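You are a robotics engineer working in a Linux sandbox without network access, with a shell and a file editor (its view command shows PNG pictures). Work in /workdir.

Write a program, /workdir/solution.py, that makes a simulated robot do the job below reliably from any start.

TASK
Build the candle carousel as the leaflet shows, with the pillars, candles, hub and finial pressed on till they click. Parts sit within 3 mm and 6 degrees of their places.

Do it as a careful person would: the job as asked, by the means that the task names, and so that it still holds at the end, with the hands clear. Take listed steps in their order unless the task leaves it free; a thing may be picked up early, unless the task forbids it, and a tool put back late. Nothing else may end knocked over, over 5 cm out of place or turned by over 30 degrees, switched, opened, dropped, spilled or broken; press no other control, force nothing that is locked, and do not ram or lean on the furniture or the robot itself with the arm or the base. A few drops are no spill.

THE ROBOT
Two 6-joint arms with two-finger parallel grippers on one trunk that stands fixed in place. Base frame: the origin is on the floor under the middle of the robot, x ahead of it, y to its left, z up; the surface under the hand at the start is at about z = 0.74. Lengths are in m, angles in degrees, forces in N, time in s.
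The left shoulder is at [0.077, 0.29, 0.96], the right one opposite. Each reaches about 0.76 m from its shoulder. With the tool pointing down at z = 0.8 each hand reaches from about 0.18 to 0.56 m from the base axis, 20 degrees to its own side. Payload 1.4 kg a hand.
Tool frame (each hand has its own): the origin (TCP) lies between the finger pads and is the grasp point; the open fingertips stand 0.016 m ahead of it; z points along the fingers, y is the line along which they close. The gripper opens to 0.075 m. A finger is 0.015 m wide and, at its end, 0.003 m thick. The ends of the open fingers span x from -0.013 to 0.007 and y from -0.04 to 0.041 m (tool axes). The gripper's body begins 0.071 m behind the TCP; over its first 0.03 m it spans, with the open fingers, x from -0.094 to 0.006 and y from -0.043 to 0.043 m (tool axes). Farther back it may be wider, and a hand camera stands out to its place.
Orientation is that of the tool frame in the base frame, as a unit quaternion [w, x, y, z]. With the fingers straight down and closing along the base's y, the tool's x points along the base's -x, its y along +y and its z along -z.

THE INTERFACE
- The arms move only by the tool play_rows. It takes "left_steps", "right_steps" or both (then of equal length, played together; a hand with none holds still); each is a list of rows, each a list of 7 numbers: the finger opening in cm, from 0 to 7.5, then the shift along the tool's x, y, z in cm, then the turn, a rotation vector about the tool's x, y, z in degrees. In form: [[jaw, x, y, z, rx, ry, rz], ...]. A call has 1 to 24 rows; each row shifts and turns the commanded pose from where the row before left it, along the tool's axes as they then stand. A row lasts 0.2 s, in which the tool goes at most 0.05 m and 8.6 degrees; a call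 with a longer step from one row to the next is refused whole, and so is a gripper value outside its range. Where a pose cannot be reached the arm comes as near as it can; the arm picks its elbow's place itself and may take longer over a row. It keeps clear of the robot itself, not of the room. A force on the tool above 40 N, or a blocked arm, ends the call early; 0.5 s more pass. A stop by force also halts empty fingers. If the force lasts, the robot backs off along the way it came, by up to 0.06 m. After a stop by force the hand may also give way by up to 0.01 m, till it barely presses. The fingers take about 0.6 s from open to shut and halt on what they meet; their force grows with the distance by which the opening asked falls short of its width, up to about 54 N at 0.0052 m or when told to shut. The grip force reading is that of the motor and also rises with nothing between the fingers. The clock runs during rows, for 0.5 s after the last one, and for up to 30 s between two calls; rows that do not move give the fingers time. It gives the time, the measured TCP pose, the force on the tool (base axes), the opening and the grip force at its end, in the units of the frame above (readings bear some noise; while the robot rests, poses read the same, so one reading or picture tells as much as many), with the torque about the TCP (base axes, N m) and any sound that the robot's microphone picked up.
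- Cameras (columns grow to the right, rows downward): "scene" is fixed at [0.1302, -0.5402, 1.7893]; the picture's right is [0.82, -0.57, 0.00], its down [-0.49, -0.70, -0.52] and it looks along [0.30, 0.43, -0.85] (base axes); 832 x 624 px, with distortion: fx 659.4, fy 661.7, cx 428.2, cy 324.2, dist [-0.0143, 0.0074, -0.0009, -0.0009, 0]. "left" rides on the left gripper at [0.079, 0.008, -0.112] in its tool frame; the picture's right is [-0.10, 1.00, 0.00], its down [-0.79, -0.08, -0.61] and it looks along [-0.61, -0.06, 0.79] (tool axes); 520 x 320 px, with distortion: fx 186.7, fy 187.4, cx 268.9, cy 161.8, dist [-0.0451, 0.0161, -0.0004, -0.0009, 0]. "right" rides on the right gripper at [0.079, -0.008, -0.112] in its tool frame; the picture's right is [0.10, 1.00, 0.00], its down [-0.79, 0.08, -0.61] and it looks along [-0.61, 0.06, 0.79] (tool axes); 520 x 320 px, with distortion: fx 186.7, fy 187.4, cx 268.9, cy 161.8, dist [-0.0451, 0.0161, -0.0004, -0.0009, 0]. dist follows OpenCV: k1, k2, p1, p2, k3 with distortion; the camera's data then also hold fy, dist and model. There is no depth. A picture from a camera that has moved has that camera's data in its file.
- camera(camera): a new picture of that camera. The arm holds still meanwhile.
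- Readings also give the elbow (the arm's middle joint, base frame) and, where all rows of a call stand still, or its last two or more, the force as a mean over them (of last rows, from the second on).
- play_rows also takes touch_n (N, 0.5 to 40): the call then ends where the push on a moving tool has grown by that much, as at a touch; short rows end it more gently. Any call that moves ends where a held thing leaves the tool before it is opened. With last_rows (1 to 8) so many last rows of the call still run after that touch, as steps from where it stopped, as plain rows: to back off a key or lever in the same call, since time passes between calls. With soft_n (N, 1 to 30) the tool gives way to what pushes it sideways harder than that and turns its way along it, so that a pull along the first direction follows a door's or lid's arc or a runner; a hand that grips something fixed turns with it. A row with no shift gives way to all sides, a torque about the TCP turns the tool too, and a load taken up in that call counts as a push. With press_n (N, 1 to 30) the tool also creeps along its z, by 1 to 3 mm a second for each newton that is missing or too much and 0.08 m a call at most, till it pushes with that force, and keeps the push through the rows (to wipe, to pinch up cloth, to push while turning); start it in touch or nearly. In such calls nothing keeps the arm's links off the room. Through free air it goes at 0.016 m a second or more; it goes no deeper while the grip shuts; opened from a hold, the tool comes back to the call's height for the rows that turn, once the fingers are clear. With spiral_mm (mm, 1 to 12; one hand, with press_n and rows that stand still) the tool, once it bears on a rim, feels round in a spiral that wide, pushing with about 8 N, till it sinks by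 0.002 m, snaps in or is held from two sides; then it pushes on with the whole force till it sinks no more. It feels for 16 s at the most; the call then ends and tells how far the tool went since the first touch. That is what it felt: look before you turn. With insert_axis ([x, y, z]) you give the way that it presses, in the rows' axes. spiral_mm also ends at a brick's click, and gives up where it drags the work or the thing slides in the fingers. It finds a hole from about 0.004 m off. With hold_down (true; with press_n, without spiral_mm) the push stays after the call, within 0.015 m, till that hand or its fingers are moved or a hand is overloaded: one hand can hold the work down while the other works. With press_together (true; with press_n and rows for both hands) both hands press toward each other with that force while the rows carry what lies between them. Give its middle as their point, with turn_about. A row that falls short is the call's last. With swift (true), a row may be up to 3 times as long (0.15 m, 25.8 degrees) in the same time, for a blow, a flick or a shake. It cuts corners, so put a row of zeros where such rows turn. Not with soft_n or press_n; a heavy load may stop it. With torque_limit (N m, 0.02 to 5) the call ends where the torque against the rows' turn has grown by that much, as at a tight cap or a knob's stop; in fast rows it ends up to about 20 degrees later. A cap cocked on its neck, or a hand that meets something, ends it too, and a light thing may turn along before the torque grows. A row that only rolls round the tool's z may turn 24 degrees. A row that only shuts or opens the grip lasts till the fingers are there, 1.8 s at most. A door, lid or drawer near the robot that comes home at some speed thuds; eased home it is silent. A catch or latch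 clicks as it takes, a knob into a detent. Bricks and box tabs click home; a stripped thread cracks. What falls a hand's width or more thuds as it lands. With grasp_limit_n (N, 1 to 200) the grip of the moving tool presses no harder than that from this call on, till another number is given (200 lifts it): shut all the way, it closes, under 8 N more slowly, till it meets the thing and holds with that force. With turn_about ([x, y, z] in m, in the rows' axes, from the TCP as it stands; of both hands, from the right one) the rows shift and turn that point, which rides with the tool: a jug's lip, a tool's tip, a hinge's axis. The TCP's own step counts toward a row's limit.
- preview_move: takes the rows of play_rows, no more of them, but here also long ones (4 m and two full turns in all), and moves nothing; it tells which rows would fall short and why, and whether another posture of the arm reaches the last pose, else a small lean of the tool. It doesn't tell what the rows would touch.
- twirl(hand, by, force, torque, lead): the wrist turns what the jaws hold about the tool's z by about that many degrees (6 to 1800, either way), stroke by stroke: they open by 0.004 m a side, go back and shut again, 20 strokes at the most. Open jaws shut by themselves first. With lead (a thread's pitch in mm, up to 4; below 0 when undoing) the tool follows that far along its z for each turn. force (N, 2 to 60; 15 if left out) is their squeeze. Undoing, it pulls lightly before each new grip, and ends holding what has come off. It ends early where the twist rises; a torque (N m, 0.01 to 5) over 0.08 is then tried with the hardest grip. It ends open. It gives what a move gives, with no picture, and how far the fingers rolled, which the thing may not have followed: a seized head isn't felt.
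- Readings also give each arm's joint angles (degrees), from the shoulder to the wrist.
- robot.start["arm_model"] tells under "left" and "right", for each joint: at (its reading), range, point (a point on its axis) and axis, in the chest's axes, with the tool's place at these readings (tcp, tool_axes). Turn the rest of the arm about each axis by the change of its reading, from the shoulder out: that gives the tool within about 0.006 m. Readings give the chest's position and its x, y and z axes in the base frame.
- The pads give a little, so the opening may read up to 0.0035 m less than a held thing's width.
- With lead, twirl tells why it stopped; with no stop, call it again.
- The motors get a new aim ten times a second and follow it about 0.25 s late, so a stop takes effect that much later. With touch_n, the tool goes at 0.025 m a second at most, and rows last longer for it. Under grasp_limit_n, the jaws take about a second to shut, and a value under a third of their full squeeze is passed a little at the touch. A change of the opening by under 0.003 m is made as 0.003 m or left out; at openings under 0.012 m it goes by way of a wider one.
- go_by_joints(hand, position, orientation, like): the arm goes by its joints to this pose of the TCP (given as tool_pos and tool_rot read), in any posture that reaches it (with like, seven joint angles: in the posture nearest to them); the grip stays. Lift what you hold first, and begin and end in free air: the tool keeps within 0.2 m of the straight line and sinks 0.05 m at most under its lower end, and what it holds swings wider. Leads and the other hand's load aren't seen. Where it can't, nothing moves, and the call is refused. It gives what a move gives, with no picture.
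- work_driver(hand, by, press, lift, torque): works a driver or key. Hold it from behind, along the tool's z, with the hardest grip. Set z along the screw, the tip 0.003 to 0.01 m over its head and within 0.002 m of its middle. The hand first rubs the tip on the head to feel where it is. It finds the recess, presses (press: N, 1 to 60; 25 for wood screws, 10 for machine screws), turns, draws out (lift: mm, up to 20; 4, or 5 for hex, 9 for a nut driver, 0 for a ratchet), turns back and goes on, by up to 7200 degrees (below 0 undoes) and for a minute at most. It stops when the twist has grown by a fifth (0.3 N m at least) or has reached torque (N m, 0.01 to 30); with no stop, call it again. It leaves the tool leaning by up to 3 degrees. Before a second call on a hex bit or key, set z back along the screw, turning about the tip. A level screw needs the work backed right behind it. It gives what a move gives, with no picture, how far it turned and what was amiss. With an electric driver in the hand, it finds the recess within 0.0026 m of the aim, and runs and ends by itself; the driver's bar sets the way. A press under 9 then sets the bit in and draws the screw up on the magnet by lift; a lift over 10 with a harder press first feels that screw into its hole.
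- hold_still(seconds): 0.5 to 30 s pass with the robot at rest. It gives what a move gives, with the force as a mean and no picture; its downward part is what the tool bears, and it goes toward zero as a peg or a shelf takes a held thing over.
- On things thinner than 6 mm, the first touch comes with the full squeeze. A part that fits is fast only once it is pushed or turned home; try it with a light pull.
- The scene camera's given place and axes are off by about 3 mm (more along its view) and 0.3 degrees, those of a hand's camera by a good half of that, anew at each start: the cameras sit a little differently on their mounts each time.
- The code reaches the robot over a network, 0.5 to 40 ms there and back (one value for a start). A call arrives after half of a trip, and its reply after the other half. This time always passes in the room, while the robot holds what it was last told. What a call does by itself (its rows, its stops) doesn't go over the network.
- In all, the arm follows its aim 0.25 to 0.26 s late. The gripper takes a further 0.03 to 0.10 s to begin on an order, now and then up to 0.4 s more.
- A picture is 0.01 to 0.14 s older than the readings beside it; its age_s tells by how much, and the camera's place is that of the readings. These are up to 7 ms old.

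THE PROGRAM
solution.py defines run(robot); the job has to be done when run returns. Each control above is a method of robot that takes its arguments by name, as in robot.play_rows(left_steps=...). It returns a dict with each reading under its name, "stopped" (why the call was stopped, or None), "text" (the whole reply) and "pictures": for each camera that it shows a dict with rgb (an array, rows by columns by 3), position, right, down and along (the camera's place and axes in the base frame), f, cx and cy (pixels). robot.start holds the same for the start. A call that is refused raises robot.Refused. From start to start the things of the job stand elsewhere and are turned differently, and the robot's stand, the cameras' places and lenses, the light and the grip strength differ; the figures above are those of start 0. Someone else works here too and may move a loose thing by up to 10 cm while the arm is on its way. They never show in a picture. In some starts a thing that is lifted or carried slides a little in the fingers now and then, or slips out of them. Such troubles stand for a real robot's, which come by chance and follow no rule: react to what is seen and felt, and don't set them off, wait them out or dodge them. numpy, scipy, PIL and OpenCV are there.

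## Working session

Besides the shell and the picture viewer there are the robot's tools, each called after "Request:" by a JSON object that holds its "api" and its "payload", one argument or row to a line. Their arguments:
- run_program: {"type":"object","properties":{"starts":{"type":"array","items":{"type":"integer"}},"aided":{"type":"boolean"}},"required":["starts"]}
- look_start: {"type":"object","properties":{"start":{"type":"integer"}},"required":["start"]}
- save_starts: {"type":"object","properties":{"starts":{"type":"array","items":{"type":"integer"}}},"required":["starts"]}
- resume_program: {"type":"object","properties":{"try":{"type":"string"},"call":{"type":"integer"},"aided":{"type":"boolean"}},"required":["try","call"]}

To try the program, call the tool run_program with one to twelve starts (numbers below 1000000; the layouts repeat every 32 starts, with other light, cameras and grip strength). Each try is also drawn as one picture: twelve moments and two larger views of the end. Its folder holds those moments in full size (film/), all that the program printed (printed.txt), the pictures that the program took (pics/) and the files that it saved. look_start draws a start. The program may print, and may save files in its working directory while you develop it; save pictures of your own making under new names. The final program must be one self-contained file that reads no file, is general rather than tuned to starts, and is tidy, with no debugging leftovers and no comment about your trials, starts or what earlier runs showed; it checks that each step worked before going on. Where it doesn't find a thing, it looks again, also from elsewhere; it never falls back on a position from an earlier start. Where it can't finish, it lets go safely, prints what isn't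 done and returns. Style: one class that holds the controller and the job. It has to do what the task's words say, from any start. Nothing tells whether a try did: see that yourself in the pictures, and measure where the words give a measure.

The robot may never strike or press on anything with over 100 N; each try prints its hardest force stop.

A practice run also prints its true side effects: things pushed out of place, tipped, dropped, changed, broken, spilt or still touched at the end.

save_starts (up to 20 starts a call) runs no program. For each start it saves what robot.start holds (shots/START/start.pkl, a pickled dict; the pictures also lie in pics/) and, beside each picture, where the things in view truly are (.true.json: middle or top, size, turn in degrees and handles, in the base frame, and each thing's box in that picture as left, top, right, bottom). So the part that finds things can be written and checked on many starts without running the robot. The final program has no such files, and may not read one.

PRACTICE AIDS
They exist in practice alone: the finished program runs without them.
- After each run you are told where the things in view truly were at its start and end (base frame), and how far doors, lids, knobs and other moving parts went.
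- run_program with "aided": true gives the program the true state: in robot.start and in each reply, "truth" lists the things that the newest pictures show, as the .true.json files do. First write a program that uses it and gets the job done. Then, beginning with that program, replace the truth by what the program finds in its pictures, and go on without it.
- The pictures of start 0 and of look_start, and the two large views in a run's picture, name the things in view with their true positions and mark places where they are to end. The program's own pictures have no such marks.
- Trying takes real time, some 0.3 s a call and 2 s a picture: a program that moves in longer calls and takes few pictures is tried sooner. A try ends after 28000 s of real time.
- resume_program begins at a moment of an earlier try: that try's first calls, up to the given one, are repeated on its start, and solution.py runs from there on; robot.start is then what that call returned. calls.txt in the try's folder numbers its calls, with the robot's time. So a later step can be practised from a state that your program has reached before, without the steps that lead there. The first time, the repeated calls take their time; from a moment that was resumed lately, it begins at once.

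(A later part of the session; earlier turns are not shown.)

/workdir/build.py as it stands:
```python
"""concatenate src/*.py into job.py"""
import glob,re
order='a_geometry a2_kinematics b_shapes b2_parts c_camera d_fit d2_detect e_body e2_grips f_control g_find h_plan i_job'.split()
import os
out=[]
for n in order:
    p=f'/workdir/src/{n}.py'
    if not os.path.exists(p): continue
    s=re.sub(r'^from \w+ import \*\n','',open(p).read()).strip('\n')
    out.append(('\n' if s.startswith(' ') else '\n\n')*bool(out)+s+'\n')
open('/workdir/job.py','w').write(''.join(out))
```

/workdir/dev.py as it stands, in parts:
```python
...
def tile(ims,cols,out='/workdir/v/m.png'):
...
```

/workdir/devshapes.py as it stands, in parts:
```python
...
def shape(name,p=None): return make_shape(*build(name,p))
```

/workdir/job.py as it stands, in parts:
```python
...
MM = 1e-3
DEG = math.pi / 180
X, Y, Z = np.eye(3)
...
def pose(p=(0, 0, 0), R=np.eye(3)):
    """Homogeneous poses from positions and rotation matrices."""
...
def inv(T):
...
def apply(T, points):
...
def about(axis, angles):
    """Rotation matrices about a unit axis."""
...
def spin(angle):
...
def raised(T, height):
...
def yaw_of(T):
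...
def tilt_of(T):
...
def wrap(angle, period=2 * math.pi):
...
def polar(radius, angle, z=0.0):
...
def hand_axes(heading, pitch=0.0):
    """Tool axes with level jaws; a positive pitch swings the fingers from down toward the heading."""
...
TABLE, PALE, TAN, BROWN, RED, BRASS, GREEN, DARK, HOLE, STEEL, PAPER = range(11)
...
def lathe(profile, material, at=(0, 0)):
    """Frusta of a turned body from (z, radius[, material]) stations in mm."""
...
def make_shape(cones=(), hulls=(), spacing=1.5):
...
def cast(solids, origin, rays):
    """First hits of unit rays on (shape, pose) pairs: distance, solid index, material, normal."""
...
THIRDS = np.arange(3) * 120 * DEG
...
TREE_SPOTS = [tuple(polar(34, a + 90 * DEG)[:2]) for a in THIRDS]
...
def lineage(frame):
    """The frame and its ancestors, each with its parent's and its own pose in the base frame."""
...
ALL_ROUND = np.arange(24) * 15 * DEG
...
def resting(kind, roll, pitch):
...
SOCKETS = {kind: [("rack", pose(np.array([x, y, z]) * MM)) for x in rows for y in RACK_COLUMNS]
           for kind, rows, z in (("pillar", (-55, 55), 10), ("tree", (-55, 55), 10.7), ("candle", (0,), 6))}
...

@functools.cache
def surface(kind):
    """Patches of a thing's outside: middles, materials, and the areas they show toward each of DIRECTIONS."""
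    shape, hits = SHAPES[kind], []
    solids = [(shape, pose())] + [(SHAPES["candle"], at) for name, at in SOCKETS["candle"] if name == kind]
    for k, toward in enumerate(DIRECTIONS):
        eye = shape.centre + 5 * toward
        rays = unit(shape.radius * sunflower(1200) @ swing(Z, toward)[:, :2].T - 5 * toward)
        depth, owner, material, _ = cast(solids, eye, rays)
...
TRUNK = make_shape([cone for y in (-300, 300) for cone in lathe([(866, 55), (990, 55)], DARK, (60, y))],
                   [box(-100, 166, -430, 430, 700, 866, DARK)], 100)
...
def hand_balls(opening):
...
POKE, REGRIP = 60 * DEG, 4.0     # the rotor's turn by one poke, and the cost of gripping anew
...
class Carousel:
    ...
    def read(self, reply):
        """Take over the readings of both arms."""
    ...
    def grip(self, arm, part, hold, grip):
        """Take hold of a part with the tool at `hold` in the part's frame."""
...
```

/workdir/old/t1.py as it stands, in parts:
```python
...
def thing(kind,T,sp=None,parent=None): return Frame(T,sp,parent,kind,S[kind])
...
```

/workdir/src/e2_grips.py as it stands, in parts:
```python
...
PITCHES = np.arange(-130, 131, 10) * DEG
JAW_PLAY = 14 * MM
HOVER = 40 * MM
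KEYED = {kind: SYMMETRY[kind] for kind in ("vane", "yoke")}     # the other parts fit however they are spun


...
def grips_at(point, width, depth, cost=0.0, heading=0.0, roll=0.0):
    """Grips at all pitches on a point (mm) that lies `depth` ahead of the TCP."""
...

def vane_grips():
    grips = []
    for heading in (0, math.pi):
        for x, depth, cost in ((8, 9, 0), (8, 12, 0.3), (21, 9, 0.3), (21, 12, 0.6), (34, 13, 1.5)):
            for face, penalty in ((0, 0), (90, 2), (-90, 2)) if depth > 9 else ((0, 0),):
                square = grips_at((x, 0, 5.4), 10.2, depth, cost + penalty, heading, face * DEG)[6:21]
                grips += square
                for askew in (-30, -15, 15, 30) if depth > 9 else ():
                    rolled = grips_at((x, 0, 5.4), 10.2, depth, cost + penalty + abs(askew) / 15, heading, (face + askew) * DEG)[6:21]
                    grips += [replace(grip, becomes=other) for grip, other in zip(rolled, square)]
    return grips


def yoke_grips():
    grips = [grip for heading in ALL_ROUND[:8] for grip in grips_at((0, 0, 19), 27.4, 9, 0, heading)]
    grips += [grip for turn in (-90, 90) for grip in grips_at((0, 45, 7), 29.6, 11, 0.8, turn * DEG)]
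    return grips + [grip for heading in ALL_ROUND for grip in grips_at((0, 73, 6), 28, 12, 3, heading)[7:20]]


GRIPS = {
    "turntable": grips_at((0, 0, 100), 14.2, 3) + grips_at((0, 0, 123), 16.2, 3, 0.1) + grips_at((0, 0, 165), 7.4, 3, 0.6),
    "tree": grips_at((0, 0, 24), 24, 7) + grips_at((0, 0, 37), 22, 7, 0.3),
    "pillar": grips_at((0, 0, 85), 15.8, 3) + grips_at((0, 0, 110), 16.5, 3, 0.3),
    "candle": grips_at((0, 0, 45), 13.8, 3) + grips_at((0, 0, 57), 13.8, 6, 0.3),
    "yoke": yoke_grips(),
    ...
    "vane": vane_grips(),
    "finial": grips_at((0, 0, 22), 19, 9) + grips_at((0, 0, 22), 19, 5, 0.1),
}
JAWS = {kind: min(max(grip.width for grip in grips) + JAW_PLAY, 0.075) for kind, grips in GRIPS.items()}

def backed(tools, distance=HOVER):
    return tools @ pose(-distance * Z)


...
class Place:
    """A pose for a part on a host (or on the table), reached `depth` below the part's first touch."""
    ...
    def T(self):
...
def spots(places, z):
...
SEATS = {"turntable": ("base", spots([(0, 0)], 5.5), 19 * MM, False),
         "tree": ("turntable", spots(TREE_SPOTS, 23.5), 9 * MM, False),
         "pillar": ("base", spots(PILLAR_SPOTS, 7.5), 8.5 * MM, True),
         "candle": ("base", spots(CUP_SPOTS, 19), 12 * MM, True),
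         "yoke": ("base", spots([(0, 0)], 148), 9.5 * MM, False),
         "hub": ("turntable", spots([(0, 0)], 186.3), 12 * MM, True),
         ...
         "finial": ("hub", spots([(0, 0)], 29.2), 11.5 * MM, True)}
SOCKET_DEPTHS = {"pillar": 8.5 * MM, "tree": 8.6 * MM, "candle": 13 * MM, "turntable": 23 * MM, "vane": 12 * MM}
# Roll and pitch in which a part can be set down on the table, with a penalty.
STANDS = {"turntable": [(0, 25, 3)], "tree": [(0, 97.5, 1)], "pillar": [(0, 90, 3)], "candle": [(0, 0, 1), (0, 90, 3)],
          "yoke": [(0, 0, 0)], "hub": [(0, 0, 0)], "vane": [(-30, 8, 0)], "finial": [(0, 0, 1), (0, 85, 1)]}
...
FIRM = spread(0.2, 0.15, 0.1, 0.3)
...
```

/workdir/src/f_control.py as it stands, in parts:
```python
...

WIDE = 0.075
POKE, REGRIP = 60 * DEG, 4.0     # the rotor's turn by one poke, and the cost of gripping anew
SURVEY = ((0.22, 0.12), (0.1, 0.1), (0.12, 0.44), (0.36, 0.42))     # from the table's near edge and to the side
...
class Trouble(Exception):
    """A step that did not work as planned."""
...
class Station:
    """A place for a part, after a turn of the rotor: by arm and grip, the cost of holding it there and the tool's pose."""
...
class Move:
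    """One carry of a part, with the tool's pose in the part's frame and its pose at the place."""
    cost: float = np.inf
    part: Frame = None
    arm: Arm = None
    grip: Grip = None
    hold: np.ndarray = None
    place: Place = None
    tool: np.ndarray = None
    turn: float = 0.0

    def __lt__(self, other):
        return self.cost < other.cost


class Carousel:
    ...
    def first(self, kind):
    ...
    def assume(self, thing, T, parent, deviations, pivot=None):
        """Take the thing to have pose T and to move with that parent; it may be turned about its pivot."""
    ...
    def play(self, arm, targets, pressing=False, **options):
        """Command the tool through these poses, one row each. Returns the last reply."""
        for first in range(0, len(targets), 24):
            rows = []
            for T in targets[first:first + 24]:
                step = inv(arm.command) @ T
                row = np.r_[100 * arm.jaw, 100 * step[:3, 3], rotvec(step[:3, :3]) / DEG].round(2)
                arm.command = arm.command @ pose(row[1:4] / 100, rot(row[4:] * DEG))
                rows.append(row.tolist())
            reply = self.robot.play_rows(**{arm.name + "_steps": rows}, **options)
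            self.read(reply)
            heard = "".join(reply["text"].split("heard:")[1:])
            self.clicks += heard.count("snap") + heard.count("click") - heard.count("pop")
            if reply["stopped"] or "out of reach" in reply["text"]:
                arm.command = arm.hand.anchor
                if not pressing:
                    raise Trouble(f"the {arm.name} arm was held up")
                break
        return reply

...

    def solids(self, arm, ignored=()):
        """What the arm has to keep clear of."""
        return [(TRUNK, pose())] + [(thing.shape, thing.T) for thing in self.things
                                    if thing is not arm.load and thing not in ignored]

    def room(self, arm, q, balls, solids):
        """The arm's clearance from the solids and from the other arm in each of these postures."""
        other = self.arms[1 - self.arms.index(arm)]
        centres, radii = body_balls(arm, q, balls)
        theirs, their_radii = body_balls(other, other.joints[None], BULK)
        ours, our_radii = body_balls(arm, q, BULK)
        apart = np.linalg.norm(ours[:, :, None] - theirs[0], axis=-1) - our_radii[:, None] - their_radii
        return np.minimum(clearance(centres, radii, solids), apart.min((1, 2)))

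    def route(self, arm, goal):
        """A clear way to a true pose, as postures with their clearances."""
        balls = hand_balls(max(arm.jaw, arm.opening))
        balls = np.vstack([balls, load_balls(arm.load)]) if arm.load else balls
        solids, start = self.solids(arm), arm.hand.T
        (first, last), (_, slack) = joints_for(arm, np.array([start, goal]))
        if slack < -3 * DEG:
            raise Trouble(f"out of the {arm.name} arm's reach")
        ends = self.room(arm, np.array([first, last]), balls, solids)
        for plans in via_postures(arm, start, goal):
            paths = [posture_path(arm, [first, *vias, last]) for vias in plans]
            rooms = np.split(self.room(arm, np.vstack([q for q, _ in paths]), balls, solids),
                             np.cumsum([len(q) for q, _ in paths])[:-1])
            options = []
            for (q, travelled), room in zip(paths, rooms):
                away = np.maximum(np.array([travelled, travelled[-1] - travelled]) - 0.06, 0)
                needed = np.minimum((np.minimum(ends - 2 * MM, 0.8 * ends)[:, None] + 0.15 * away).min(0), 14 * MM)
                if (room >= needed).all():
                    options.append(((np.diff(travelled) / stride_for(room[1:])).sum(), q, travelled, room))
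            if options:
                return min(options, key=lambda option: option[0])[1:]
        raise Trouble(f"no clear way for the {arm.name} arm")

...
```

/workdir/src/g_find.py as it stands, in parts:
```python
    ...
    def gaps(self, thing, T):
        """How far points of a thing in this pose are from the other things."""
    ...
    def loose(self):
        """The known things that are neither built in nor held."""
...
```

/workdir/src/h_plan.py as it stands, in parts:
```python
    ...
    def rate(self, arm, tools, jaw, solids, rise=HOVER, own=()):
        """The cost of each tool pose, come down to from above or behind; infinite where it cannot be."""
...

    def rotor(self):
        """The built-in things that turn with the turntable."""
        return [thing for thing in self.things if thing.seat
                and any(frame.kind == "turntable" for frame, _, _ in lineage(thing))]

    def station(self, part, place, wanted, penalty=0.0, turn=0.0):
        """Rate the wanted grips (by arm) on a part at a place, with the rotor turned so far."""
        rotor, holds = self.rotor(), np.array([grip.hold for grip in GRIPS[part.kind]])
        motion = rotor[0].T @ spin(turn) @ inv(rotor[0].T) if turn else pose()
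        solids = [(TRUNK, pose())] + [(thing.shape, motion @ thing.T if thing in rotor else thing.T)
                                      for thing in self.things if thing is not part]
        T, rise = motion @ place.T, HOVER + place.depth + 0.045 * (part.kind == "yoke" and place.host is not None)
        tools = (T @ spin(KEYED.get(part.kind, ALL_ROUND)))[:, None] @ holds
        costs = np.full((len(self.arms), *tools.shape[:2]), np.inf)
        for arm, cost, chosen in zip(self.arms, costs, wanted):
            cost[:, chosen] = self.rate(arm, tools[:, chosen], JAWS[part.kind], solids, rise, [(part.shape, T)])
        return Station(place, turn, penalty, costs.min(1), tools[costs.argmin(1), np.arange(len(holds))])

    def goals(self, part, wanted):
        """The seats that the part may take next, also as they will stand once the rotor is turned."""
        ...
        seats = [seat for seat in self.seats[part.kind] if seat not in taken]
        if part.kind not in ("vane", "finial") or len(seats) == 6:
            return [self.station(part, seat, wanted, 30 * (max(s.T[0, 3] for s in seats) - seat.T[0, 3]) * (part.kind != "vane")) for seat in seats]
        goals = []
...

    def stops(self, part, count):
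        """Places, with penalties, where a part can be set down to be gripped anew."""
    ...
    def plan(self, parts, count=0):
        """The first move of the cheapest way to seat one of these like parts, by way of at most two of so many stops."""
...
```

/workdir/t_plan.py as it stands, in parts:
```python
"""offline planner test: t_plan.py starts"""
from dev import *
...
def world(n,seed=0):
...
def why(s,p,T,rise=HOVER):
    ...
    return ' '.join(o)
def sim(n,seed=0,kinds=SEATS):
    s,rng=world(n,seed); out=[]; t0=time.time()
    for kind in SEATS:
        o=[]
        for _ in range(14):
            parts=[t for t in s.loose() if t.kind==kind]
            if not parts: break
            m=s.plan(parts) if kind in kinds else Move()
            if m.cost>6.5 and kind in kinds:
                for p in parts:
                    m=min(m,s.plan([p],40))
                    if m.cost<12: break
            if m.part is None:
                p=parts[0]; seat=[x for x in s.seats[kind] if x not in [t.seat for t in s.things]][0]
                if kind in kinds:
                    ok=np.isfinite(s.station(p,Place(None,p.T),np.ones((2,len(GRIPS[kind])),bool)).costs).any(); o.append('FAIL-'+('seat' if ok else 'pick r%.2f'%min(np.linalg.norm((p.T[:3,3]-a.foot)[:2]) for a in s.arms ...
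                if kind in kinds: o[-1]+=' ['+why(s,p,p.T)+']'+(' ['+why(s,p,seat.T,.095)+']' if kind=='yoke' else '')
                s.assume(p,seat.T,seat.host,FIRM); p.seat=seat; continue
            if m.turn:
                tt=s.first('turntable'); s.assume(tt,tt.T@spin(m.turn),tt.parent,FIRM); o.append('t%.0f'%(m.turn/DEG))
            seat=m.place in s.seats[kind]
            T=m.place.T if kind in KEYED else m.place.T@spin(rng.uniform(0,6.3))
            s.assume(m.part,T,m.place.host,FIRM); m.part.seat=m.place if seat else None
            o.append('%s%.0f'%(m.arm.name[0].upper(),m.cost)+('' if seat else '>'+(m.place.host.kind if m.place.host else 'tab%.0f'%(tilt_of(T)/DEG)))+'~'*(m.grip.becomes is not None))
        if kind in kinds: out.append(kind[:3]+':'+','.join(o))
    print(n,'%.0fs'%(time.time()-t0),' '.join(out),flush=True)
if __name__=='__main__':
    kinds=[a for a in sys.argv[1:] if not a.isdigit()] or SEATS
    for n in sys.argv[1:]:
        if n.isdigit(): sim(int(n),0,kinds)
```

```bash
cd /workdir && python3 - <<'E'
p='src/e2_grips.py'; s=open(p).read()
s=s.replace('''grips_at((0, 0, 37), 22, 7, 0.3),''','''grips_at((0, 0, 37), 22, 7, 0.3) + grips_at((0, 0, 22), 24, 11.5, 0.6),''')
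s=s.replace('''grips_at((0, 0, 22), 19, 9) + grips_at((0, 0, 22), 19, 5, 0.1),''','''grips_at((0, 0, 21), 18.6, 7) + grips_at((0, 0, 21), 18.6, 10.5, 0.2) + grips_at((0, 0, 20), 18.6, 13, 0.8),''')
s=s.replace('''grips_at((0, 0, 110), 16.5, 3, 0.3),''','''grips_at((0, 0, 110), 16.5, 3, 0.3) + grips_at((0, 0, 78), 16.4, 12, 1),''')
s=s.replace('''grips_at((0, 0, 57), 13.8, 6, 0.3),''','''grips_at((0, 0, 57), 13.8, 6, 0.3) + grips_at((0, 0, 45), 13.8, 13, 1),''')
open(p,'w').write(s)
p='src/h_plan.py'; s=open(p).read()
a=s.index('        if part.kind not in ("vane", "finial")'); b=s.index('    def stops')
s=s[:a]+'''        if part.kind not in POKED or not any(thing.kind == POKED[part.kind] for thing in self.rotor()):
            furthest = max(seat.T[0, 3] for seat in seats)
            return [self.station(part, seat, wanted, 30 * (furthest - seat.T[0, 3]) * (part.kind not in POKED)) for seat in seats]
        goals = []
        for yaw in ALL_ROUND if part.kind != "finial" else ALL_ROUND[:4] - 15 * DEG:
            turn, seat = min(((wrap(yaw - yaw_of(seat.at)), seat) for seat in seats), key=lambda pair: abs(pair[0]))
            pokes = math.ceil(abs(turn) / POKE - 0.01)
            goals.append(self.station(part, seat, wanted, 1.2 * pokes, turn * (pokes > 0)))
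        return goals

'''+s[b:]
open(p,'w').write(s)
p='src/e2_grips.py'; s=open(p).read()
s=s.replace('''spots(TREE_SPOTS, 23.5), 9''','''list(spin(THIRDS) @ spots(TREE_SPOTS[:1], 23.5)), 9''')
s=s.replace('''SOCKET_DEPTHS =''','''POKED = {"tree": "tree", "vane": "vane", "finial": "vane"}     # by what the rotor is turned for each kind of part
SOCKET_DEPTHS =''')
open(p,'w').write(s)
s=open('t_plan.py').read()
s=s.replace("""            if m.part is None:
""","""            if m.cost>20 and kind in kinds:
                for p in parts:
                    m=min(m,s.plan([p],200)); o.append('!')
                    if m.part: break
            if m.part is None:
""")
open('t_plan.py','w').write(s)
E
python3 build.py; export OMP_NUM_THREADS=1 && (timeout 570 python3 t_plan.py $(seq 0 2 31) > /tmp/e.txt 2>&1 & timeout 570 python3 t_plan.py $(seq 1 2 31) > /tmp/o.txt 2>&1; wait); sort -n /tmp/e.txt /tmp/o.txt | sed 's/  */ /g; s/ pil:[LR1,]* can:[LR1,]*//; s/ hub:[LR][12]//; s/ tur:[LR][01]//; s/ yok:R[45]//'
```

```text
0 45s tre:L1,R1,t-60,R3 van:L2,L3,L3,t60,L4~,L14>tray~,t60,L3,!,FAIL-seat [at [702.7 413.8 751.7] tilt 31 yaw -95 axis -16 free 42 own 24 trunk 42] fin:R9>tab85,R3
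1 19s tre:L1,L1,R10>tab98,R2 van:L1,L2,L2,L3~,L3~,t-15,L6 fin:R3
2 21s tre:L1,R1,t-60,R3 van:L3~,L3~,L3~,L5~,t15,L6,t-180,L8 fin:!,FAIL-pick r0.32 [at [333.7 140.2 747.7] tilt 85 yaw -73 axis -164 free 44 own 44 trunk 18 yoke* 6 hub* 13 vane* 7 vane* 0 pillar* 9 candle* 12 vane* 12 vane* 13]
3 20s tre:L1,R1,t60,L3 van:R4,L4,R7~,L5,L13>tray,R4,!,FAIL-pick r0.73 [at [781.6 162.8 751.8] tilt 31 yaw 101 axis 177 free 0 own 0 trunk 0] fin:L3
4 38s tre:L1,R1,L2 van:L2,L3,t45,L3,t60,L5,L7~,!,FAIL-seat [at [680.7 112.5 752.9] tilt 26 yaw -88 axis 14 free 111 own 76 trunk 111 base 43 yoke* 21 turntable* 40 candle* 28 vane* 17 vane* 36 vane* 49 vane* 52 vane* 47 tree* 40 hub* 47 pillar* 53 pillar* 56 pillar* 26] fin:R3
5 43s tre:R1,R1,t-30,R2 van:L1,L2,t45,L4~,L3~,L11>tray,t60,L3,!,FAIL-seat [at [594.5 411.8 751.5] tilt 31 yaw -86 axis -9 free 52 own 29 trunk 52] fin:L2
6 27s tre:R1,L1,L2 van:L2,L2,L3~,t-60,L3,t-60,L4,t-75,L7~ fin:!,FAIL-pick r0.31 [at [217.1 30.8 747.9] tilt 85 yaw -72 axis 2 free 85 own 85 trunk 16 yoke* 1 hub* 10 pillar* 1 vane* 12 vane* 12 vane* 0 turntable* 12 vane* 1]
7 20s tre:L1,L1,t-60,R3 van:R2,L2,L3,L3~,t-60,L4,t-120,L6~ fin:R9>tab85,R3
8 23s tre:L1,L1,R2 van:L1,L2,L3~,t-60,L3,t-60,L5,t-15,L5 fin:R9>tab85,R3
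9 16s tre:R1,R2,R3 van:L2,L3,L3~,L4~,t-60,L5~,L5~ fin:L9>tab85,L2
10 31s tre:L1,L1,R10>tab98,R2 van:L2,L3~,L3~,L4,L5~,L11>tab31~,L3 fin:R9>tab85,R3
11 28s tre:L1,R1,L1 van:L1,L2,L3,t-60,L4,t-60,L4~,L13>tab31~,L4 fin:L9>tab85,L2
12 20s tre:R1,R2,R2 van:R2,L3~,L4,t60,L4~,L5~,L13>tab31~,t60,L4 fin:R3
13 16s tre:R1,L1,R1 van:L2,L3~,L4,L6~ fin:L4
14 35s tre:R1,R1,R1 van:L2,L2,t60,L4,L5~,t60,L6~,!,FAIL-seat [at [606.9 548.1 752.1] tilt 31 yaw -73 axis 4 free 64 own 36 trunk 64] fin:L2
15 28s tre:R1,L1,R1 van:L2,R3~,L3,t-60,L5,L7~,t-120,R8~ fin:R9>tab85,R3
16 23s tre:L1,R1,t60,L2 van:L1,R3,L4,t-60,L10~,L13>tray,L5,!,FAIL-pick r0.73 [at [786.2 257.9 751.7] tilt 31 yaw 94 axis 170 free 0 own 0 trunk 0] fin:L3
17 20s tre:L1,L1,R2 van:L2,L3~,L3~,L4~,R4,t105,L6~ fin:R3
18 24s tre:R1,L1,R2 van:L1,R3~,L3~,L3~,t-60,L6~,L11>tray,t-60,L3 fin:R5
19 34s tre:L1,R1,t-60,R2 van:L1,R3,L3~,t60,L4,L11>tab31~,L3~,L16>tab31,R10>tab31,t-60,R4~ fin:R3
20 23s tre:R1,L1,t60,L3 yok:R13>tab0,L4 van:L2,L3,L3,L4~,t-60,L4,L4~ fin:L10>tab85,L3
21 37s tre:R2,R2,!,FAIL-pick r0.10 [at [ 162.1 -284.1 746.6] tilt 65 yaw 29 axis -9 free 164 own 164 trunk 41 rack 3 pillar 3 candle 1] van:L2,L2,L4~,t15,L5,t-60,L5,!,FAIL-seat [at [593. 106.9 752.2] tilt 31 yaw -118 axis -42 free 70 own 42 trunk 70 hub* 32 vane* 31 yoke* 31 vane* 32 vane* 32 pillar* 25 vane* 19] fin:!,FAIL-pick r0.31 [at [179. -14.6 747.1] tilt 85 yaw -51 axis 39 free 57 own 57 trunk 13 hub* 8 pillar* 6 candle* 5 vane* 7 yoke* 3 vane* 0 vane* 10]
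22 38s tre:L1,R1,R2 van:L1,L3~,R3~,L4,t15,L6,!,FAIL-seat [at [350. 379.5 760.7] tilt 32 yaw 71 axis 138 free 254 own 216 trunk 242 tray 6] fin:L3
23 13s tre:L1,R1,R2 van:L3~,L4~,R4~,t-15,L5,t-15,L5,!,FAIL-pick r0.56 [at [587.1 103.2 752.4] tilt 31 yaw -97 axis -23 free 70 own 36 trunk 70 hub* 18 vane* 22 vane* 15 vane* 7 vane* 5 vane* 21 yoke* 2 pillar* 3] fin:!,FAIL-pick r0.21 [at [239.7 182.8 747.4] tilt 86 yaw 32 axis -58 free 34 own 34 trunk 20 hub* 12 candle* 2 vane* 4 vane* 13 vane* 8 yoke* 10]
24 47s tre:L1,R1,t60,R2 yok:!,FAIL-pick r0.72 [at [ 779.4 -358.6 740. ] tilt 0 yaw -39 axis -54 free 0 own 0 trunk 0] [at [548.2 3.4 888. ] tilt 0 yaw 37 axis -1 free 260 own 147 trunk 260] van:L2,L3~,R5~,t45,L7~,L14>tab31,L8>tab31,L3~,L17>tray,t120,R7 fin:L9>tab85,L2
25 37s tre:L1,L1,t-60,R3 van:L2,L2,t-60,L4,t-60,L4~,L11>tab31,t-60,L4,!,FAIL-seat [at [638.8 269.1 752.3] tilt 31 yaw -80 axis -4 free 67 own 35 trunk 67 yoke* 26 pillar* 27 candle* 21 vane* 20] fin:L5
26 36s tre:L1,R1,t-60,R4 yok:!,R13>tab0,L4 van:L2,L2,L3,L3~,t60,L5~,t75,L8~ fin:L3
27 41s tre:L1,R1,L1 van:L2,L3,t15,L8~,L10>tray,L2,L12>tray,t60,L4,L11>tab31,L3~ fin:L9>tab85,L3
28 23s tre:R1,L1,R1 van:L2,L3,L3~,L3~,t60,L6,L10>tray,L2 fin:R9>tab85,R3
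29 18s tre:L1,R1,R2 van:L1,L2,L3~,R3~,L4~,t60,L5~ fin:R3
30 28s tre:L1,L1,t-60,R2 van:R5~,t15,L4,t-45,L5,L6~,L14>tray,t60,R5,L18>tab31~,L8>tab31,L3~ fin:R4
31 15s tre:L1,R1,t-120,R4 van:L2,L2,L3~,t-60,L4,L4,t-60,L4~ fin:R3
```

```bash
cd /workdir && python3 - <<'E'
from dev import *
import json
for f in ('scene','right'):
    for t in json.load(open(f'shots/21/pics/000_{f}.true.json'))['things']:
        if 'tree' in t['name']: print(f,t['centre'],t['tilt'],t['yaw'])
st,log=pickle.load(open('data/s21.pkl','rb'))
ims=[r['pictures'][k['camera']]['rgb'][...,::-1] for n,k,r in log if n=='camera']
print(len(ims)); W,t=pickle.load(open('data/w21.pkl','rb')); print(t,[(T[:3,3]/MM,tilt_of(T)/DEG) for k,T in W if k=='tree'])
a=cv2.resize(ims[1][330:580,280:620],None,fx=2.5,fy=2.5,interpolation=cv2.INTER_CUBIC)
tile([a,cv2.resize(ims[-3],None,fx=1.7,fy=1.7)],2)
E
```

```text
scene [0.195, -0.278, 0.759] 73 72.0
scene [0.189, -0.378, 0.751] 97 86.0
scene [0.261, -0.331, 0.763] 57 -77.0
right [0.195, -0.278, 0.759] 73 72.0
right [0.189, -0.378, 0.751] 97 86.0
right [0.261, -0.331, 0.763] 57 -77.0
11
[[ 0.1 -0.7]
 [ 0.9  0.7]] [(array([ 252.7, -311.6,  744.4]), 54.13174755940629), (array([ 162.1, -284.1,  746.6]), 64.60813060416947), (array([ 160.1, -386. ,  746.9]), 62.4541965045977)]
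```

View /workdir/v/m.png

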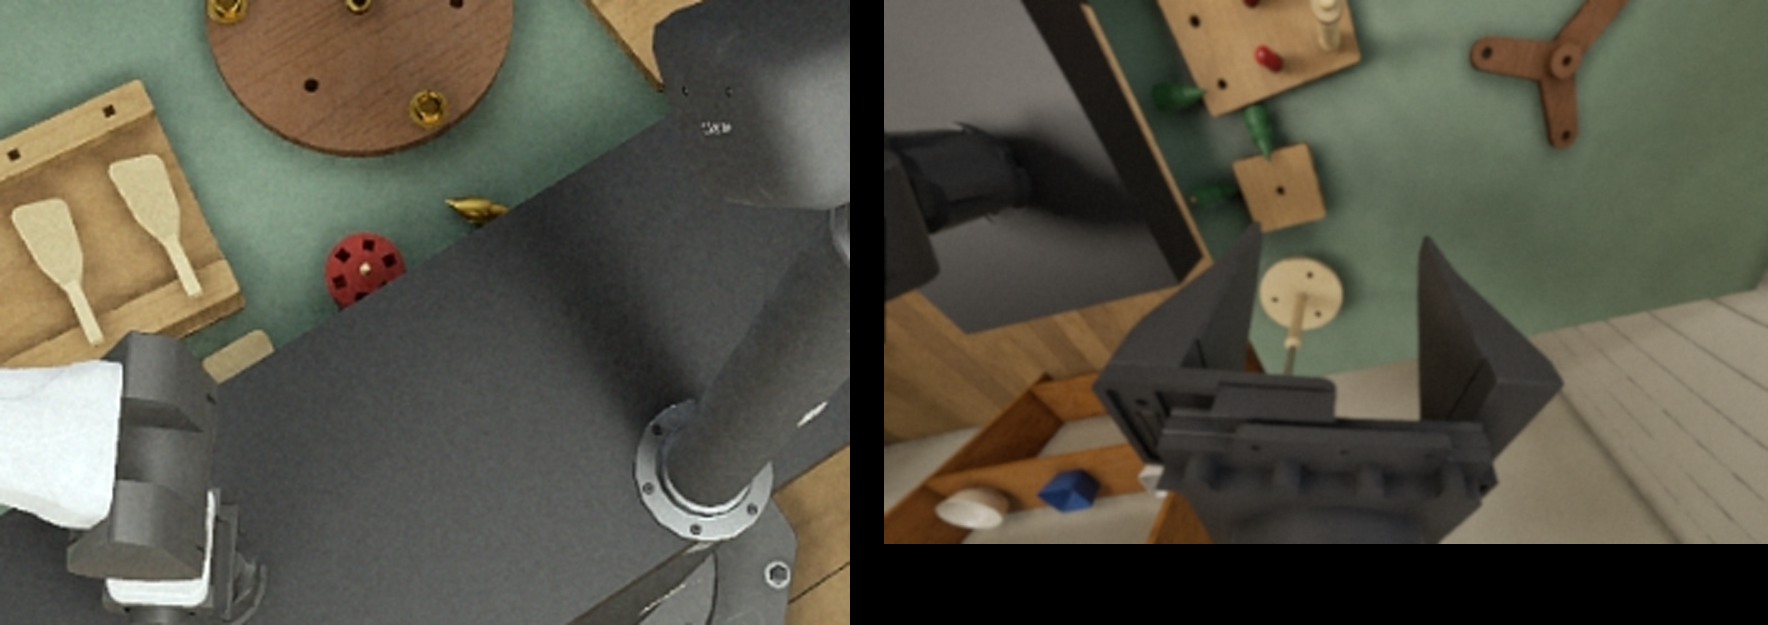

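```bash
cd /workdir && python3 - <<'E'
p='src/e2_grips.py'; s=open(p).read()
a=s.index('def vane_grips'); b=s.index('def yoke_grips')
s=s[:a]+'''def vane_grips():
    grips = []
    for heading in (0, math.pi):
        for x, depth, cost in ((8, 9, 0), (8, 12, 0.3), (21, 9, 0.3), (21, 12, 0.6), (34, 13, 1.5)):
            square = grips_at((x, 0, 5.4), 9.8, depth, cost, heading)[6:21]
            grips += square
            for roll in (-30, -15, 15, 30) if depth > 9 else ():
                askew = grips_at((x, 0, 5.4), 9.8, depth, cost + abs(roll) / 20, heading, roll * DEG)[6:21]
                grips += [replace(grip, becomes=other) for grip, other in zip(askew, square)]
    return grips


'''+s[b:]
s=s.replace('''SOCKET_DEPTHS =''','''# In the host's frame: the radius and height at which a fingertip pokes, and its lead at the start and at the touch.
POKES = {"tree": (38 * MM, 37 * MM, 55 * DEG, 28 * DEG), "vane": (50 * MM, 27 * MM, 28 * DEG, 11 * DEG)}
HANDLES = {"vane": np.array([(68, 0, 5), (95, 0, 5)]) * MM, "yoke": np.array([polar(55, a + 90 * DEG) for a in THIRDS]) * MM}
OUTLINE = make_shape(lathe([(0, 115), (92, 106), (92, 88), (172, 88), (172, 28), (214, 28), (214, 130), (240, 130)], DARK), [], 20)
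SOCKET_DEPTHS =''')
s+='''
# Tool axes in which a shut gripper may touch things, and the lowest point of its tips in each.
TOUCHES = (hand_axes(ALL_ROUND[:, None, None], PITCHES[13:21, None]) @ about(Z, np.arange(-2, 3) * 45 * DEG)).reshape(-1, 3, 3)
TIP_BALLS = TOUCHES @ hand_balls(0)[hand_balls(0)[:, 2] > 14 * MM, :3].T
TOUCH_POINTS = TIP_BALLS[np.arange(len(TOUCHES)), :, TIP_BALLS[:, 2].argmin(1)] - 2 * MM * Z
'''
open(p,'w').write(s)
p='src/f_control.py'; s=open(p).read()
a=s.index('    def solids('); b=s.index('    def room(')
s=s[:a]+'''    def rotor(self):
        """The built-in things that turn with the turntable."""
        return [thing for thing in self.things if thing.seat
                and any(frame.kind == "turntable" for frame, _, _ in lineage(thing))]

    def turning(self, turn):
        """The motion of the rotor when it is turned so far."""
        axle = self.seats["turntable"][0].T
        return axle @ spin(turn) @ inv(axle)

    def solids(self, ignored=None, turn=0.0):
        """What an arm has to keep clear of, also as it would stand after a turn of the rotor."""
        rotor, motion = self.rotor() if turn else (), self.turning(turn)
        return [(TRUNK, pose())] + [(thing.shape, motion @ thing.T if thing in rotor else thing.T)
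                                    for thing in self.things if thing is not ignored]

'''+s[b:]
s=s.replace("solids, start = self.solids(arm), arm.hand.T","solids, start = self.solids(arm.load), arm.hand.T")
s=s.replace('''            if reply["stopped"] or "out of reach"''','''            if arm.load and arm.opening < EMPTY:
                raise Trouble(f"the {arm.load.kind} slipped out")
            if reply["stopped"] or "out of reach"''')
s=s.replace("WIDE = 0.075\n","WIDE, EMPTY = 0.075, 0.003\n")
open(p,'w').write(s)
p='src/g_find.py'; s=open(p).read()
s=s.replace("self.solids(arm)","self.solids()")
open(p,'w').write(s)
p='src/h_plan.py'; s=open(p).read()
s=s[:s.index('    def rotor(')]+'''    def station(self, part, place, penalty=0.0, turn=0.0, wanted=None, holds=None, besides=()):
        """Rate the wanted holds (by arm) on a part at a place, with the rotor turned so far."""
        holds = np.array([grip.hold for grip in GRIPS[part.kind]]) if holds is None else holds
        wanted = np.ones((len(self.arms), len(holds)), bool) if wanted is None else wanted
        T, solids = self.turning(turn) @ place.T, self.solids(part, turn) + list(besides)
        rise = HOVER + place.depth + ROD_OVER_PEGS * (place in self.seats["yoke"])
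        tools = (T @ spin(KEYED.get(part.kind, ALL_ROUND)))[:, None] @ holds
        costs = np.full((len(self.arms), *tools.shape[:2]), np.inf)
        for arm, cost, chosen in zip(self.arms, costs, wanted):
            cost[:, chosen] = self.rate(arm, tools[:, chosen], JAWS[part.kind], solids, rise, [(part.shape, T)])
        return Station(place, turn, penalty, costs.min(1), tools[costs.argmin(1), np.arange(len(holds))])

    def vacant(self, kind):
        return [seat for seat in self.seats[kind] if all(thing.seat is not seat for thing in self.things)]

    def goals(self, kind):
        """The seats that may be filled next, with penalties and the turns of the rotor that come first."""
        seats = self.vacant(kind)
        if not any(thing.kind == POKED.get(kind) for thing in self.rotor()):
            furthest = max(seat.T[0, 3] for seat in seats)
            return [(seat, 30 * (furthest - seat.T[0, 3]) * (kind not in POKED), 0.0) for seat in seats]
        goals = []
        for yaw in ALL_ROUND if kind != "finial" else ALL_ROUND[:4] - 15 * DEG:
            turn, seat = min(((wrap(yaw - yaw_of(seat.at)), seat) for seat in seats), key=lambda pair: abs(pair[0]))
            pokes = math.ceil(abs(turn) / POKE - 0.01)
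            goals.append((seat, 1.2 * pokes, turn * (pokes > 0)))
        return goals

    def stops(self, part, count):
        """Places, with penalties, where a part can be set down to be gripped anew."""
        sockets = [Place(holder, at, SOCKET_DEPTHS[part.kind]) for name, at in SOCKETS.get(part.kind, [])
                   for holder in self.things if holder.kind == name]
        stops = [(place, REGRIP + 1) for place in sockets
                 if self.gaps(part, raised(place.T, place.depth + 5 * MM)).min() > 2 * MM]
        rng, edge = np.random.default_rng(0), self.table[0, 0]
        for x, y, yaw in rng.uniform((edge + 0.03, -0.45, -math.pi), (0.62, 0.55, math.pi), (12 * count, 3)):
            *angles, penalty = STANDS[part.kind][rng.integers(len(STANDS[part.kind]))]
            T = pose((x, y, 0), about(Z, yaw)) @ resting(part.kind, *angles)
            if (len(stops) < count and apply(T, part.shape.edge_points)[:, 0].min() > edge + 0.02
                    and self.gaps(part, T).min() > 20 * MM):
                stops.append((Place(None, T), REGRIP + penalty))
        return stops

    def cheapest(self, part, start, stations, remaining):
        """The best move of a part to one of the stations, given what remains to be done from each."""
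        best, (extra, after) = Move(), grip_table(part.kind)
        for station, rest in zip(stations, remaining):
            costs = start.costs + extra + station.costs[:, after] + rest
            a, k = np.unravel_index(costs.argmin(), costs.shape)
            best = min(best, Move(costs[a, k], part, self.arms[a], GRIPS[part.kind][k], inv(part.T) @ start.tools[a, k],
                                  station.place, station.turn))
        return best

    def plan(self, part, count):
        """The first move of the cheapest way to seat a part, by way of at most two of so many stops."""
        start, (extra, after) = self.station(part, Place(None, part.T)), grip_table(part.kind)
        if np.isinf(start.costs).all():
            return Move()
        wanted = np.array([np.isin(np.arange(len(after)), after if count else after[np.isfinite(costs)])
                           for costs in start.costs])
        goals = [self.station(part, *goal, wanted) for goal in self.goals(part.kind)]
        stops, onward = [self.station(part, *stop) for stop in self.stops(part, count)] if count else [], []
        seating = np.min([goal.costs[:, after] + goal.penalty for goal in goals], 0)
        for _ in range(2):
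            onward = [(stop.costs + extra + seating).min() + stop.penalty for stop in stops]
            seating = np.min([seating] + [stop.costs[:, after] + cost for stop, cost in zip(stops, onward)], 0)
        return self.cheapest(part, start, goals + stops, [goal.penalty for goal in goals] + onward)

    def choose(self, parts):
        """The next move for one of some like parts; stops are only thought of when the direct ways are poor."""
        move = Move()
        for count, enough in ((0, 2.5), (40, 6.5), (200, 20)):
            for part in parts:
                if move.cost > enough * (1 + (count == 40 and part is not parts[0])):
                    move = min(move, self.plan(part, count))
        return move

    def clearing(self):
        """A move that takes a part away from where the finished carousel would keep the hands from it."""
        base = self.first("base")
        outline = [(OUTLINE, base.T)]
        for part in self.loose():
            if part.kind in ("vane", "finial") and np.linalg.norm(part.T[:3, 3] - base.T[:3, 3]) < 0.3:
                extra, here = grip_table(part.kind)[0], Place(None, part.T)
                start, later = self.station(part, here), self.station(part, here, besides=outline)
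                if (later.costs + extra).min() > (start.costs + extra).min() + 2:
                    stops = [self.station(part, *stop, besides=outline) for stop in self.stops(part, 60)]
                    move = self.cheapest(part, start, stops, [stop.penalty + (stop.costs + extra).min() for stop in stops])
                    if move.part:
                        return move
        return None

    def stroke(self, waypoints):
        """The cost, arm and tool pose with which a shut gripper's tip best follows these (point, solids) pairs."""
        options = []
        for arm in self.arms:
            costs, tools = 1 + TOUCHES[:, 2, 2], [pose(point - TOUCH_POINTS, TOUCHES) for point, _ in waypoints]
            for poses, (_, solids) in zip(tools, waypoints):
                able = np.isfinite(costs)
                costs[able] += self.rate(arm, poses[able], 0, solids) / len(waypoints)
            options.append(Move(costs.min(), arm=arm, hold=tools[0][costs.argmin()]))
        return min(options)
'''
open(p,'w').write(s)
p='src/e2_grips.py'; s=open(p).read()
s=s.replace('''def backed(''','''@functools.cache
def grip_table(kind):
    """For each grip on a kind of part: its penalty, and the index of the grip that it becomes."""
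    index = {grip: k for k, grip in enumerate(GRIPS[kind])}
    return np.array([grip.cost for grip in index]), np.array([index[grip.becomes or grip] for grip in index])


def backed(''')
s=s.replace("HOVER = 40 * MM\n","HOVER = 40 * MM\nROD_OVER_PEGS = 45 * MM\n")
open(p,'w').write(s)
p='src/f_control.py'; s=open(p).read()
s=s.replace("    tool: np.ndarray = None\n","").replace("One carry of a part, with the tool's pose in the part's frame and its pose at the place.","One carry of a part to a place, after a turn of the rotor; `hold` is the tool's pose in the part's frame.")
open(p,'w').write(s)
s=open('t_plan.py').read()
a=s.index("def sim(")
s=s[:a]+'''def sim(n,seed=0,kinds=SEATS):
    s,rng=world(n,seed); out=[]; t0=time.time()
    for _ in range(4):
        m=s.clearing()
        if not m: break
        out.append('CLEAR-%s%.0f'%(m.part.kind,m.cost)); s.assume(m.part,m.place.T,m.place.host,FIRM)
    for kind in SEATS:
        o=[]
        for _ in range(16):
            parts=[t for t in s.loose() if t.kind==kind]
            if not parts: break
            m=s.choose(parts) if kind in kinds else Move()
            if m.part is None:
                p=parts[0]; seat=s.vacant(kind)[0]
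                if kind in kinds:
                    d=s.plan_drag(p)
                    if d.arm: o.append('DRAG%s%.0f/%.0f'%(d.arm.name[0],d.cost,np.linalg.norm(d.place.T[:3,3]-p.T[:3,3])*100)); s.assume(p,d.place.T,None,FIRM); continue
                    ok=np.isfinite(s.station(p,Place(None,p.T)).costs).any(); o.append('FAIL-'+('seat' if ok else 'pick')+' ['+why(s,p,p.T)+']')
                s.assume(p,seat.T,seat.host,FIRM); p.seat=seat; continue
            if m.turn:
                k=s.plan_poke(POKED[kind],np.clip(m.turn,-POKE,POKE))
                tt=s.first('turntable'); s.assume(tt,tt.T@spin(m.turn),tt.parent,FIRM); o.append('t%.0f'%(m.turn/DEG)+('' if k.cost<2 else '(%.0f)'%k.cost if k.arm else 'NOPOKE'))
            seat=m.place in s.seats[kind]
            T=m.place.T if kind in KEYED else m.place.T@spin(rng.uniform(0,6.3))
            s.assume(m.part,T,m.place.host,FIRM); m.part.seat=m.place if seat else None
            o.append('%s%.0f'%(m.arm.name[0].upper(),m.cost)+('' if seat else '>'+(m.place.host.kind if m.place.host else 'tab'))+'~'*(m.grip.becomes is not None))
        if kind in kinds: out.append(kind[:3]+':'+','.join(o))
    print(n,'%.0fs'%(time.time()-t0),' '.join(out),flush=True)
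'''+s[s.index("if __name__"):]
open('t_plan.py','w').write(s)
E
cat >> src/h_plan.py <<'E'

    def poke_point(self, thing, angle):
        """Where the fingertip is at this angle from a built-in tree or vane."""
        (radius, height, _, _), seat = POKES[thing.kind], thing.seat
        return apply(seat.host.T, polar(radius, math.atan2(seat.at[1, 3], seat.at[0, 3]) + angle, height))

    def plan_poke(self, kind, turn):
        """The best way to turn the rotor so far by pushing one of its trees or vanes along."""
        lead, best = math.copysign(POKES[kind][2], turn), Move()
        for thing in self.rotor():
            if thing.kind == kind:
                best = min(best, replace(self.stroke([(self.poke_point(thing, angle - lead), self.solids(turn=angle))
                                                      for angle in np.linspace(0, turn + 0.3 * lead, 4)]), part=thing))
        return best

    def handles(self, part):
        """Points on top of a lying part at which a fingertip can press on it."""
        above = apply(part.T, HANDLES.get(part.kind, [part.shape.centre])) + 0.3 * Z
        return [point - cast([(part.shape, part.T)], point, -Z[None])[0][0] * Z for point in above]

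    def plan_drag(self, part):
        """The best way to slide a part under a fingertip to where the arms get at it more easily."""
        def awkwardness(shift):
            middle = apply(part.T, part.shape.centre) + shift
            return min(abs(np.linalg.norm((middle - arm.foot)[:2]) - 0.42) for arm in self.arms)

        solids, best, room = self.solids(part), Move(), min(self.gaps(part, part.T).min() - 1 * MM, 6 * MM)
        shifts = [polar(length, angle) for length in (0.04, 0.08, 0.12) for angle in ALL_ROUND]
        shifts = [shift for shift in shifts if awkwardness(shift) < awkwardness(0) - 0.02
                  and all(self.gaps(part, pose(share * shift) @ part.T).min() > room for share in (0.25, 0.5, 0.75, 1))]
        for shift in sorted(shifts, key=awkwardness)[:8]:
            for point in self.handles(part):
                move = self.stroke([(point + share * shift + 2 * MM * Z, solids) for share in (0, 0.5, 1)])
                best = min(best, replace(move, cost=move.cost + 30 * awkwardness(shift), part=part,
                                         hold=inv(part.T) @ move.hold, place=Place(None, pose(shift) @ part.T)))
        return best
E
python3 build.py; export OMP_NUM_THREADS=1 && (timeout 570 python3 t_plan.py $(seq 0 2 31) > /tmp/e.txt 2>&1 & timeout 570 python3 t_plan.py $(seq 1 2 31) > /tmp/o.txt 2>&1; wait); sort -n /tmp/e.txt /tmp/o.txt | sed 's/  */ /g; s/ pil:[LR1,]* can:[LR1,]*//; s/ hub:[LR][12]//; s/ tur:[LR][01]//; s/ yok:R[45]//; s/[LR][1-4]~*,//g'
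```

```text
0 19s tre:t-60,R2 van:t60,L14>tray~,t60,DRAGl3/12,L5~ fin:R10>tab,L4
1 15s tre:R10>tab,R2 van:t-15,L6 fin:R3
2 18s CLEAR-finial8 tre:L2 van:L5~,t15,L6,t-180,L8 fin:L2
3 19s tre:t60,L2 van:L11>tab,L13>tray,L9>tab,t30,DRAGl6/12,t120,L6~ fin:L3
4 11s tre:R1 van:t45,t60,L5,L7~,DRAGl6/12,DRAGl4/8,L5~ fin:R3
5 17s tre:t-45,R2 van:L11>tab,t60,DRAGl1/12,L4~ fin:L2
6 18s CLEAR-finial8 tre:L1 van:t-60,t-60,L4~ fin:R2
7 15s tre:t60,L2 van:t-60,t-120,L5~ fin:R9>tab,L3
8 18s tre:L1 van:t-60,t-60,L5,t-15,L5 fin:R11>tab,R4
9 16s tre:t60,t60,R4 van:t-60,L4~ fin:L9>tab,L2
10 27s tre:R10>tab,R2 van:t60,L5~,t-120,L9~ fin:R9>tab,L2
11 15s tre:L1 van:t-60,t-60,L12>tab~,L4~ fin:L9>tab,L2
12 15s tre:R2 van:t60,L12>tab~,t60,L4~ fin:R3
13 7s tre:R1 van:L6~ fin:L4
14 23s tre:R1 van:t60,L5~,t60,L5~,DRAGl2/12,t60,L5~ fin:L2
15 24s tre:R2 van:t-60,L5,t120,R8~,t-120,L7~ fin:R9>tab,R3
16 21s tre:t-60,R2 van:t45,t60,L13>tray,L15>tray,R5~,DRAGl6/12,t-120,L6 fin:L3
17 15s tre:L1 van:t-60,L3~ fin:R3
18 18s tre:R1 van:t-60,L5~,L11>tab,t-60,L4~ fin:R5
19 17s tre:t-60,R2 van:t-60,t60,L5~,L16>tab,R10>tab,t-60,R4~ fin:R3
20 19s tre:t60,L3 yok:R13>tab,L4 van:t-60,L4~ fin:L9>tab,L2
21 29s CLEAR-vane11 CLEAR-finial9 tre:FAIL-pick [at [ 162.1 -284.1 746.6] tilt 65 yaw 29 axis -9 free 164 own 164 trunk 41 rack 3 pillar 3 candle 1] van:t15,L5,t15,L5 fin:L2
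22 19s tre:R2 van:t15,L6,DRAGl0/12,t60,L2 fin:L3
23 17s CLEAR-finial8 tre:R2 van:t-15,L5,t-15,L5,DRAGr4/12,R3~ fin:L2
24 29s tre:L1 yok:DRAGr6/12,R4 van:t60,L6~,L14>tab,L8>tab,L16>tray,t60,L7 fin:L9>tab,L2
25 19s tre:t-60,R2 van:t-60,t-60,L11>tab,t-60,DRAGl4/12,t-60,L8~ fin:L5
26 16s tre:t-60,R4 yok:R13>tab,L4 van:t60,t75,L7~ fin:L3
27 33s tre:L1 van:t15,L7~,L10>tab,L12>tab,t60,L5~,L11>tab,L3~ fin:L9>tab,L3
28 27s tre:R1 van:t60,L6,L10>tray,L2 fin:R9>tab,R3
29 13s tre:L1 van:t60,L5~ fin:R3
30 41s tre:t-60,t60,L2 van:R5~,t30,t-60,L5,L10>tab~,L14>tray,L18>tab~,L9>tab,t60,L4~ fin:R4
31 15s tre:t-120,R4 van:t-60,t-60,L4~ fin:R3
```

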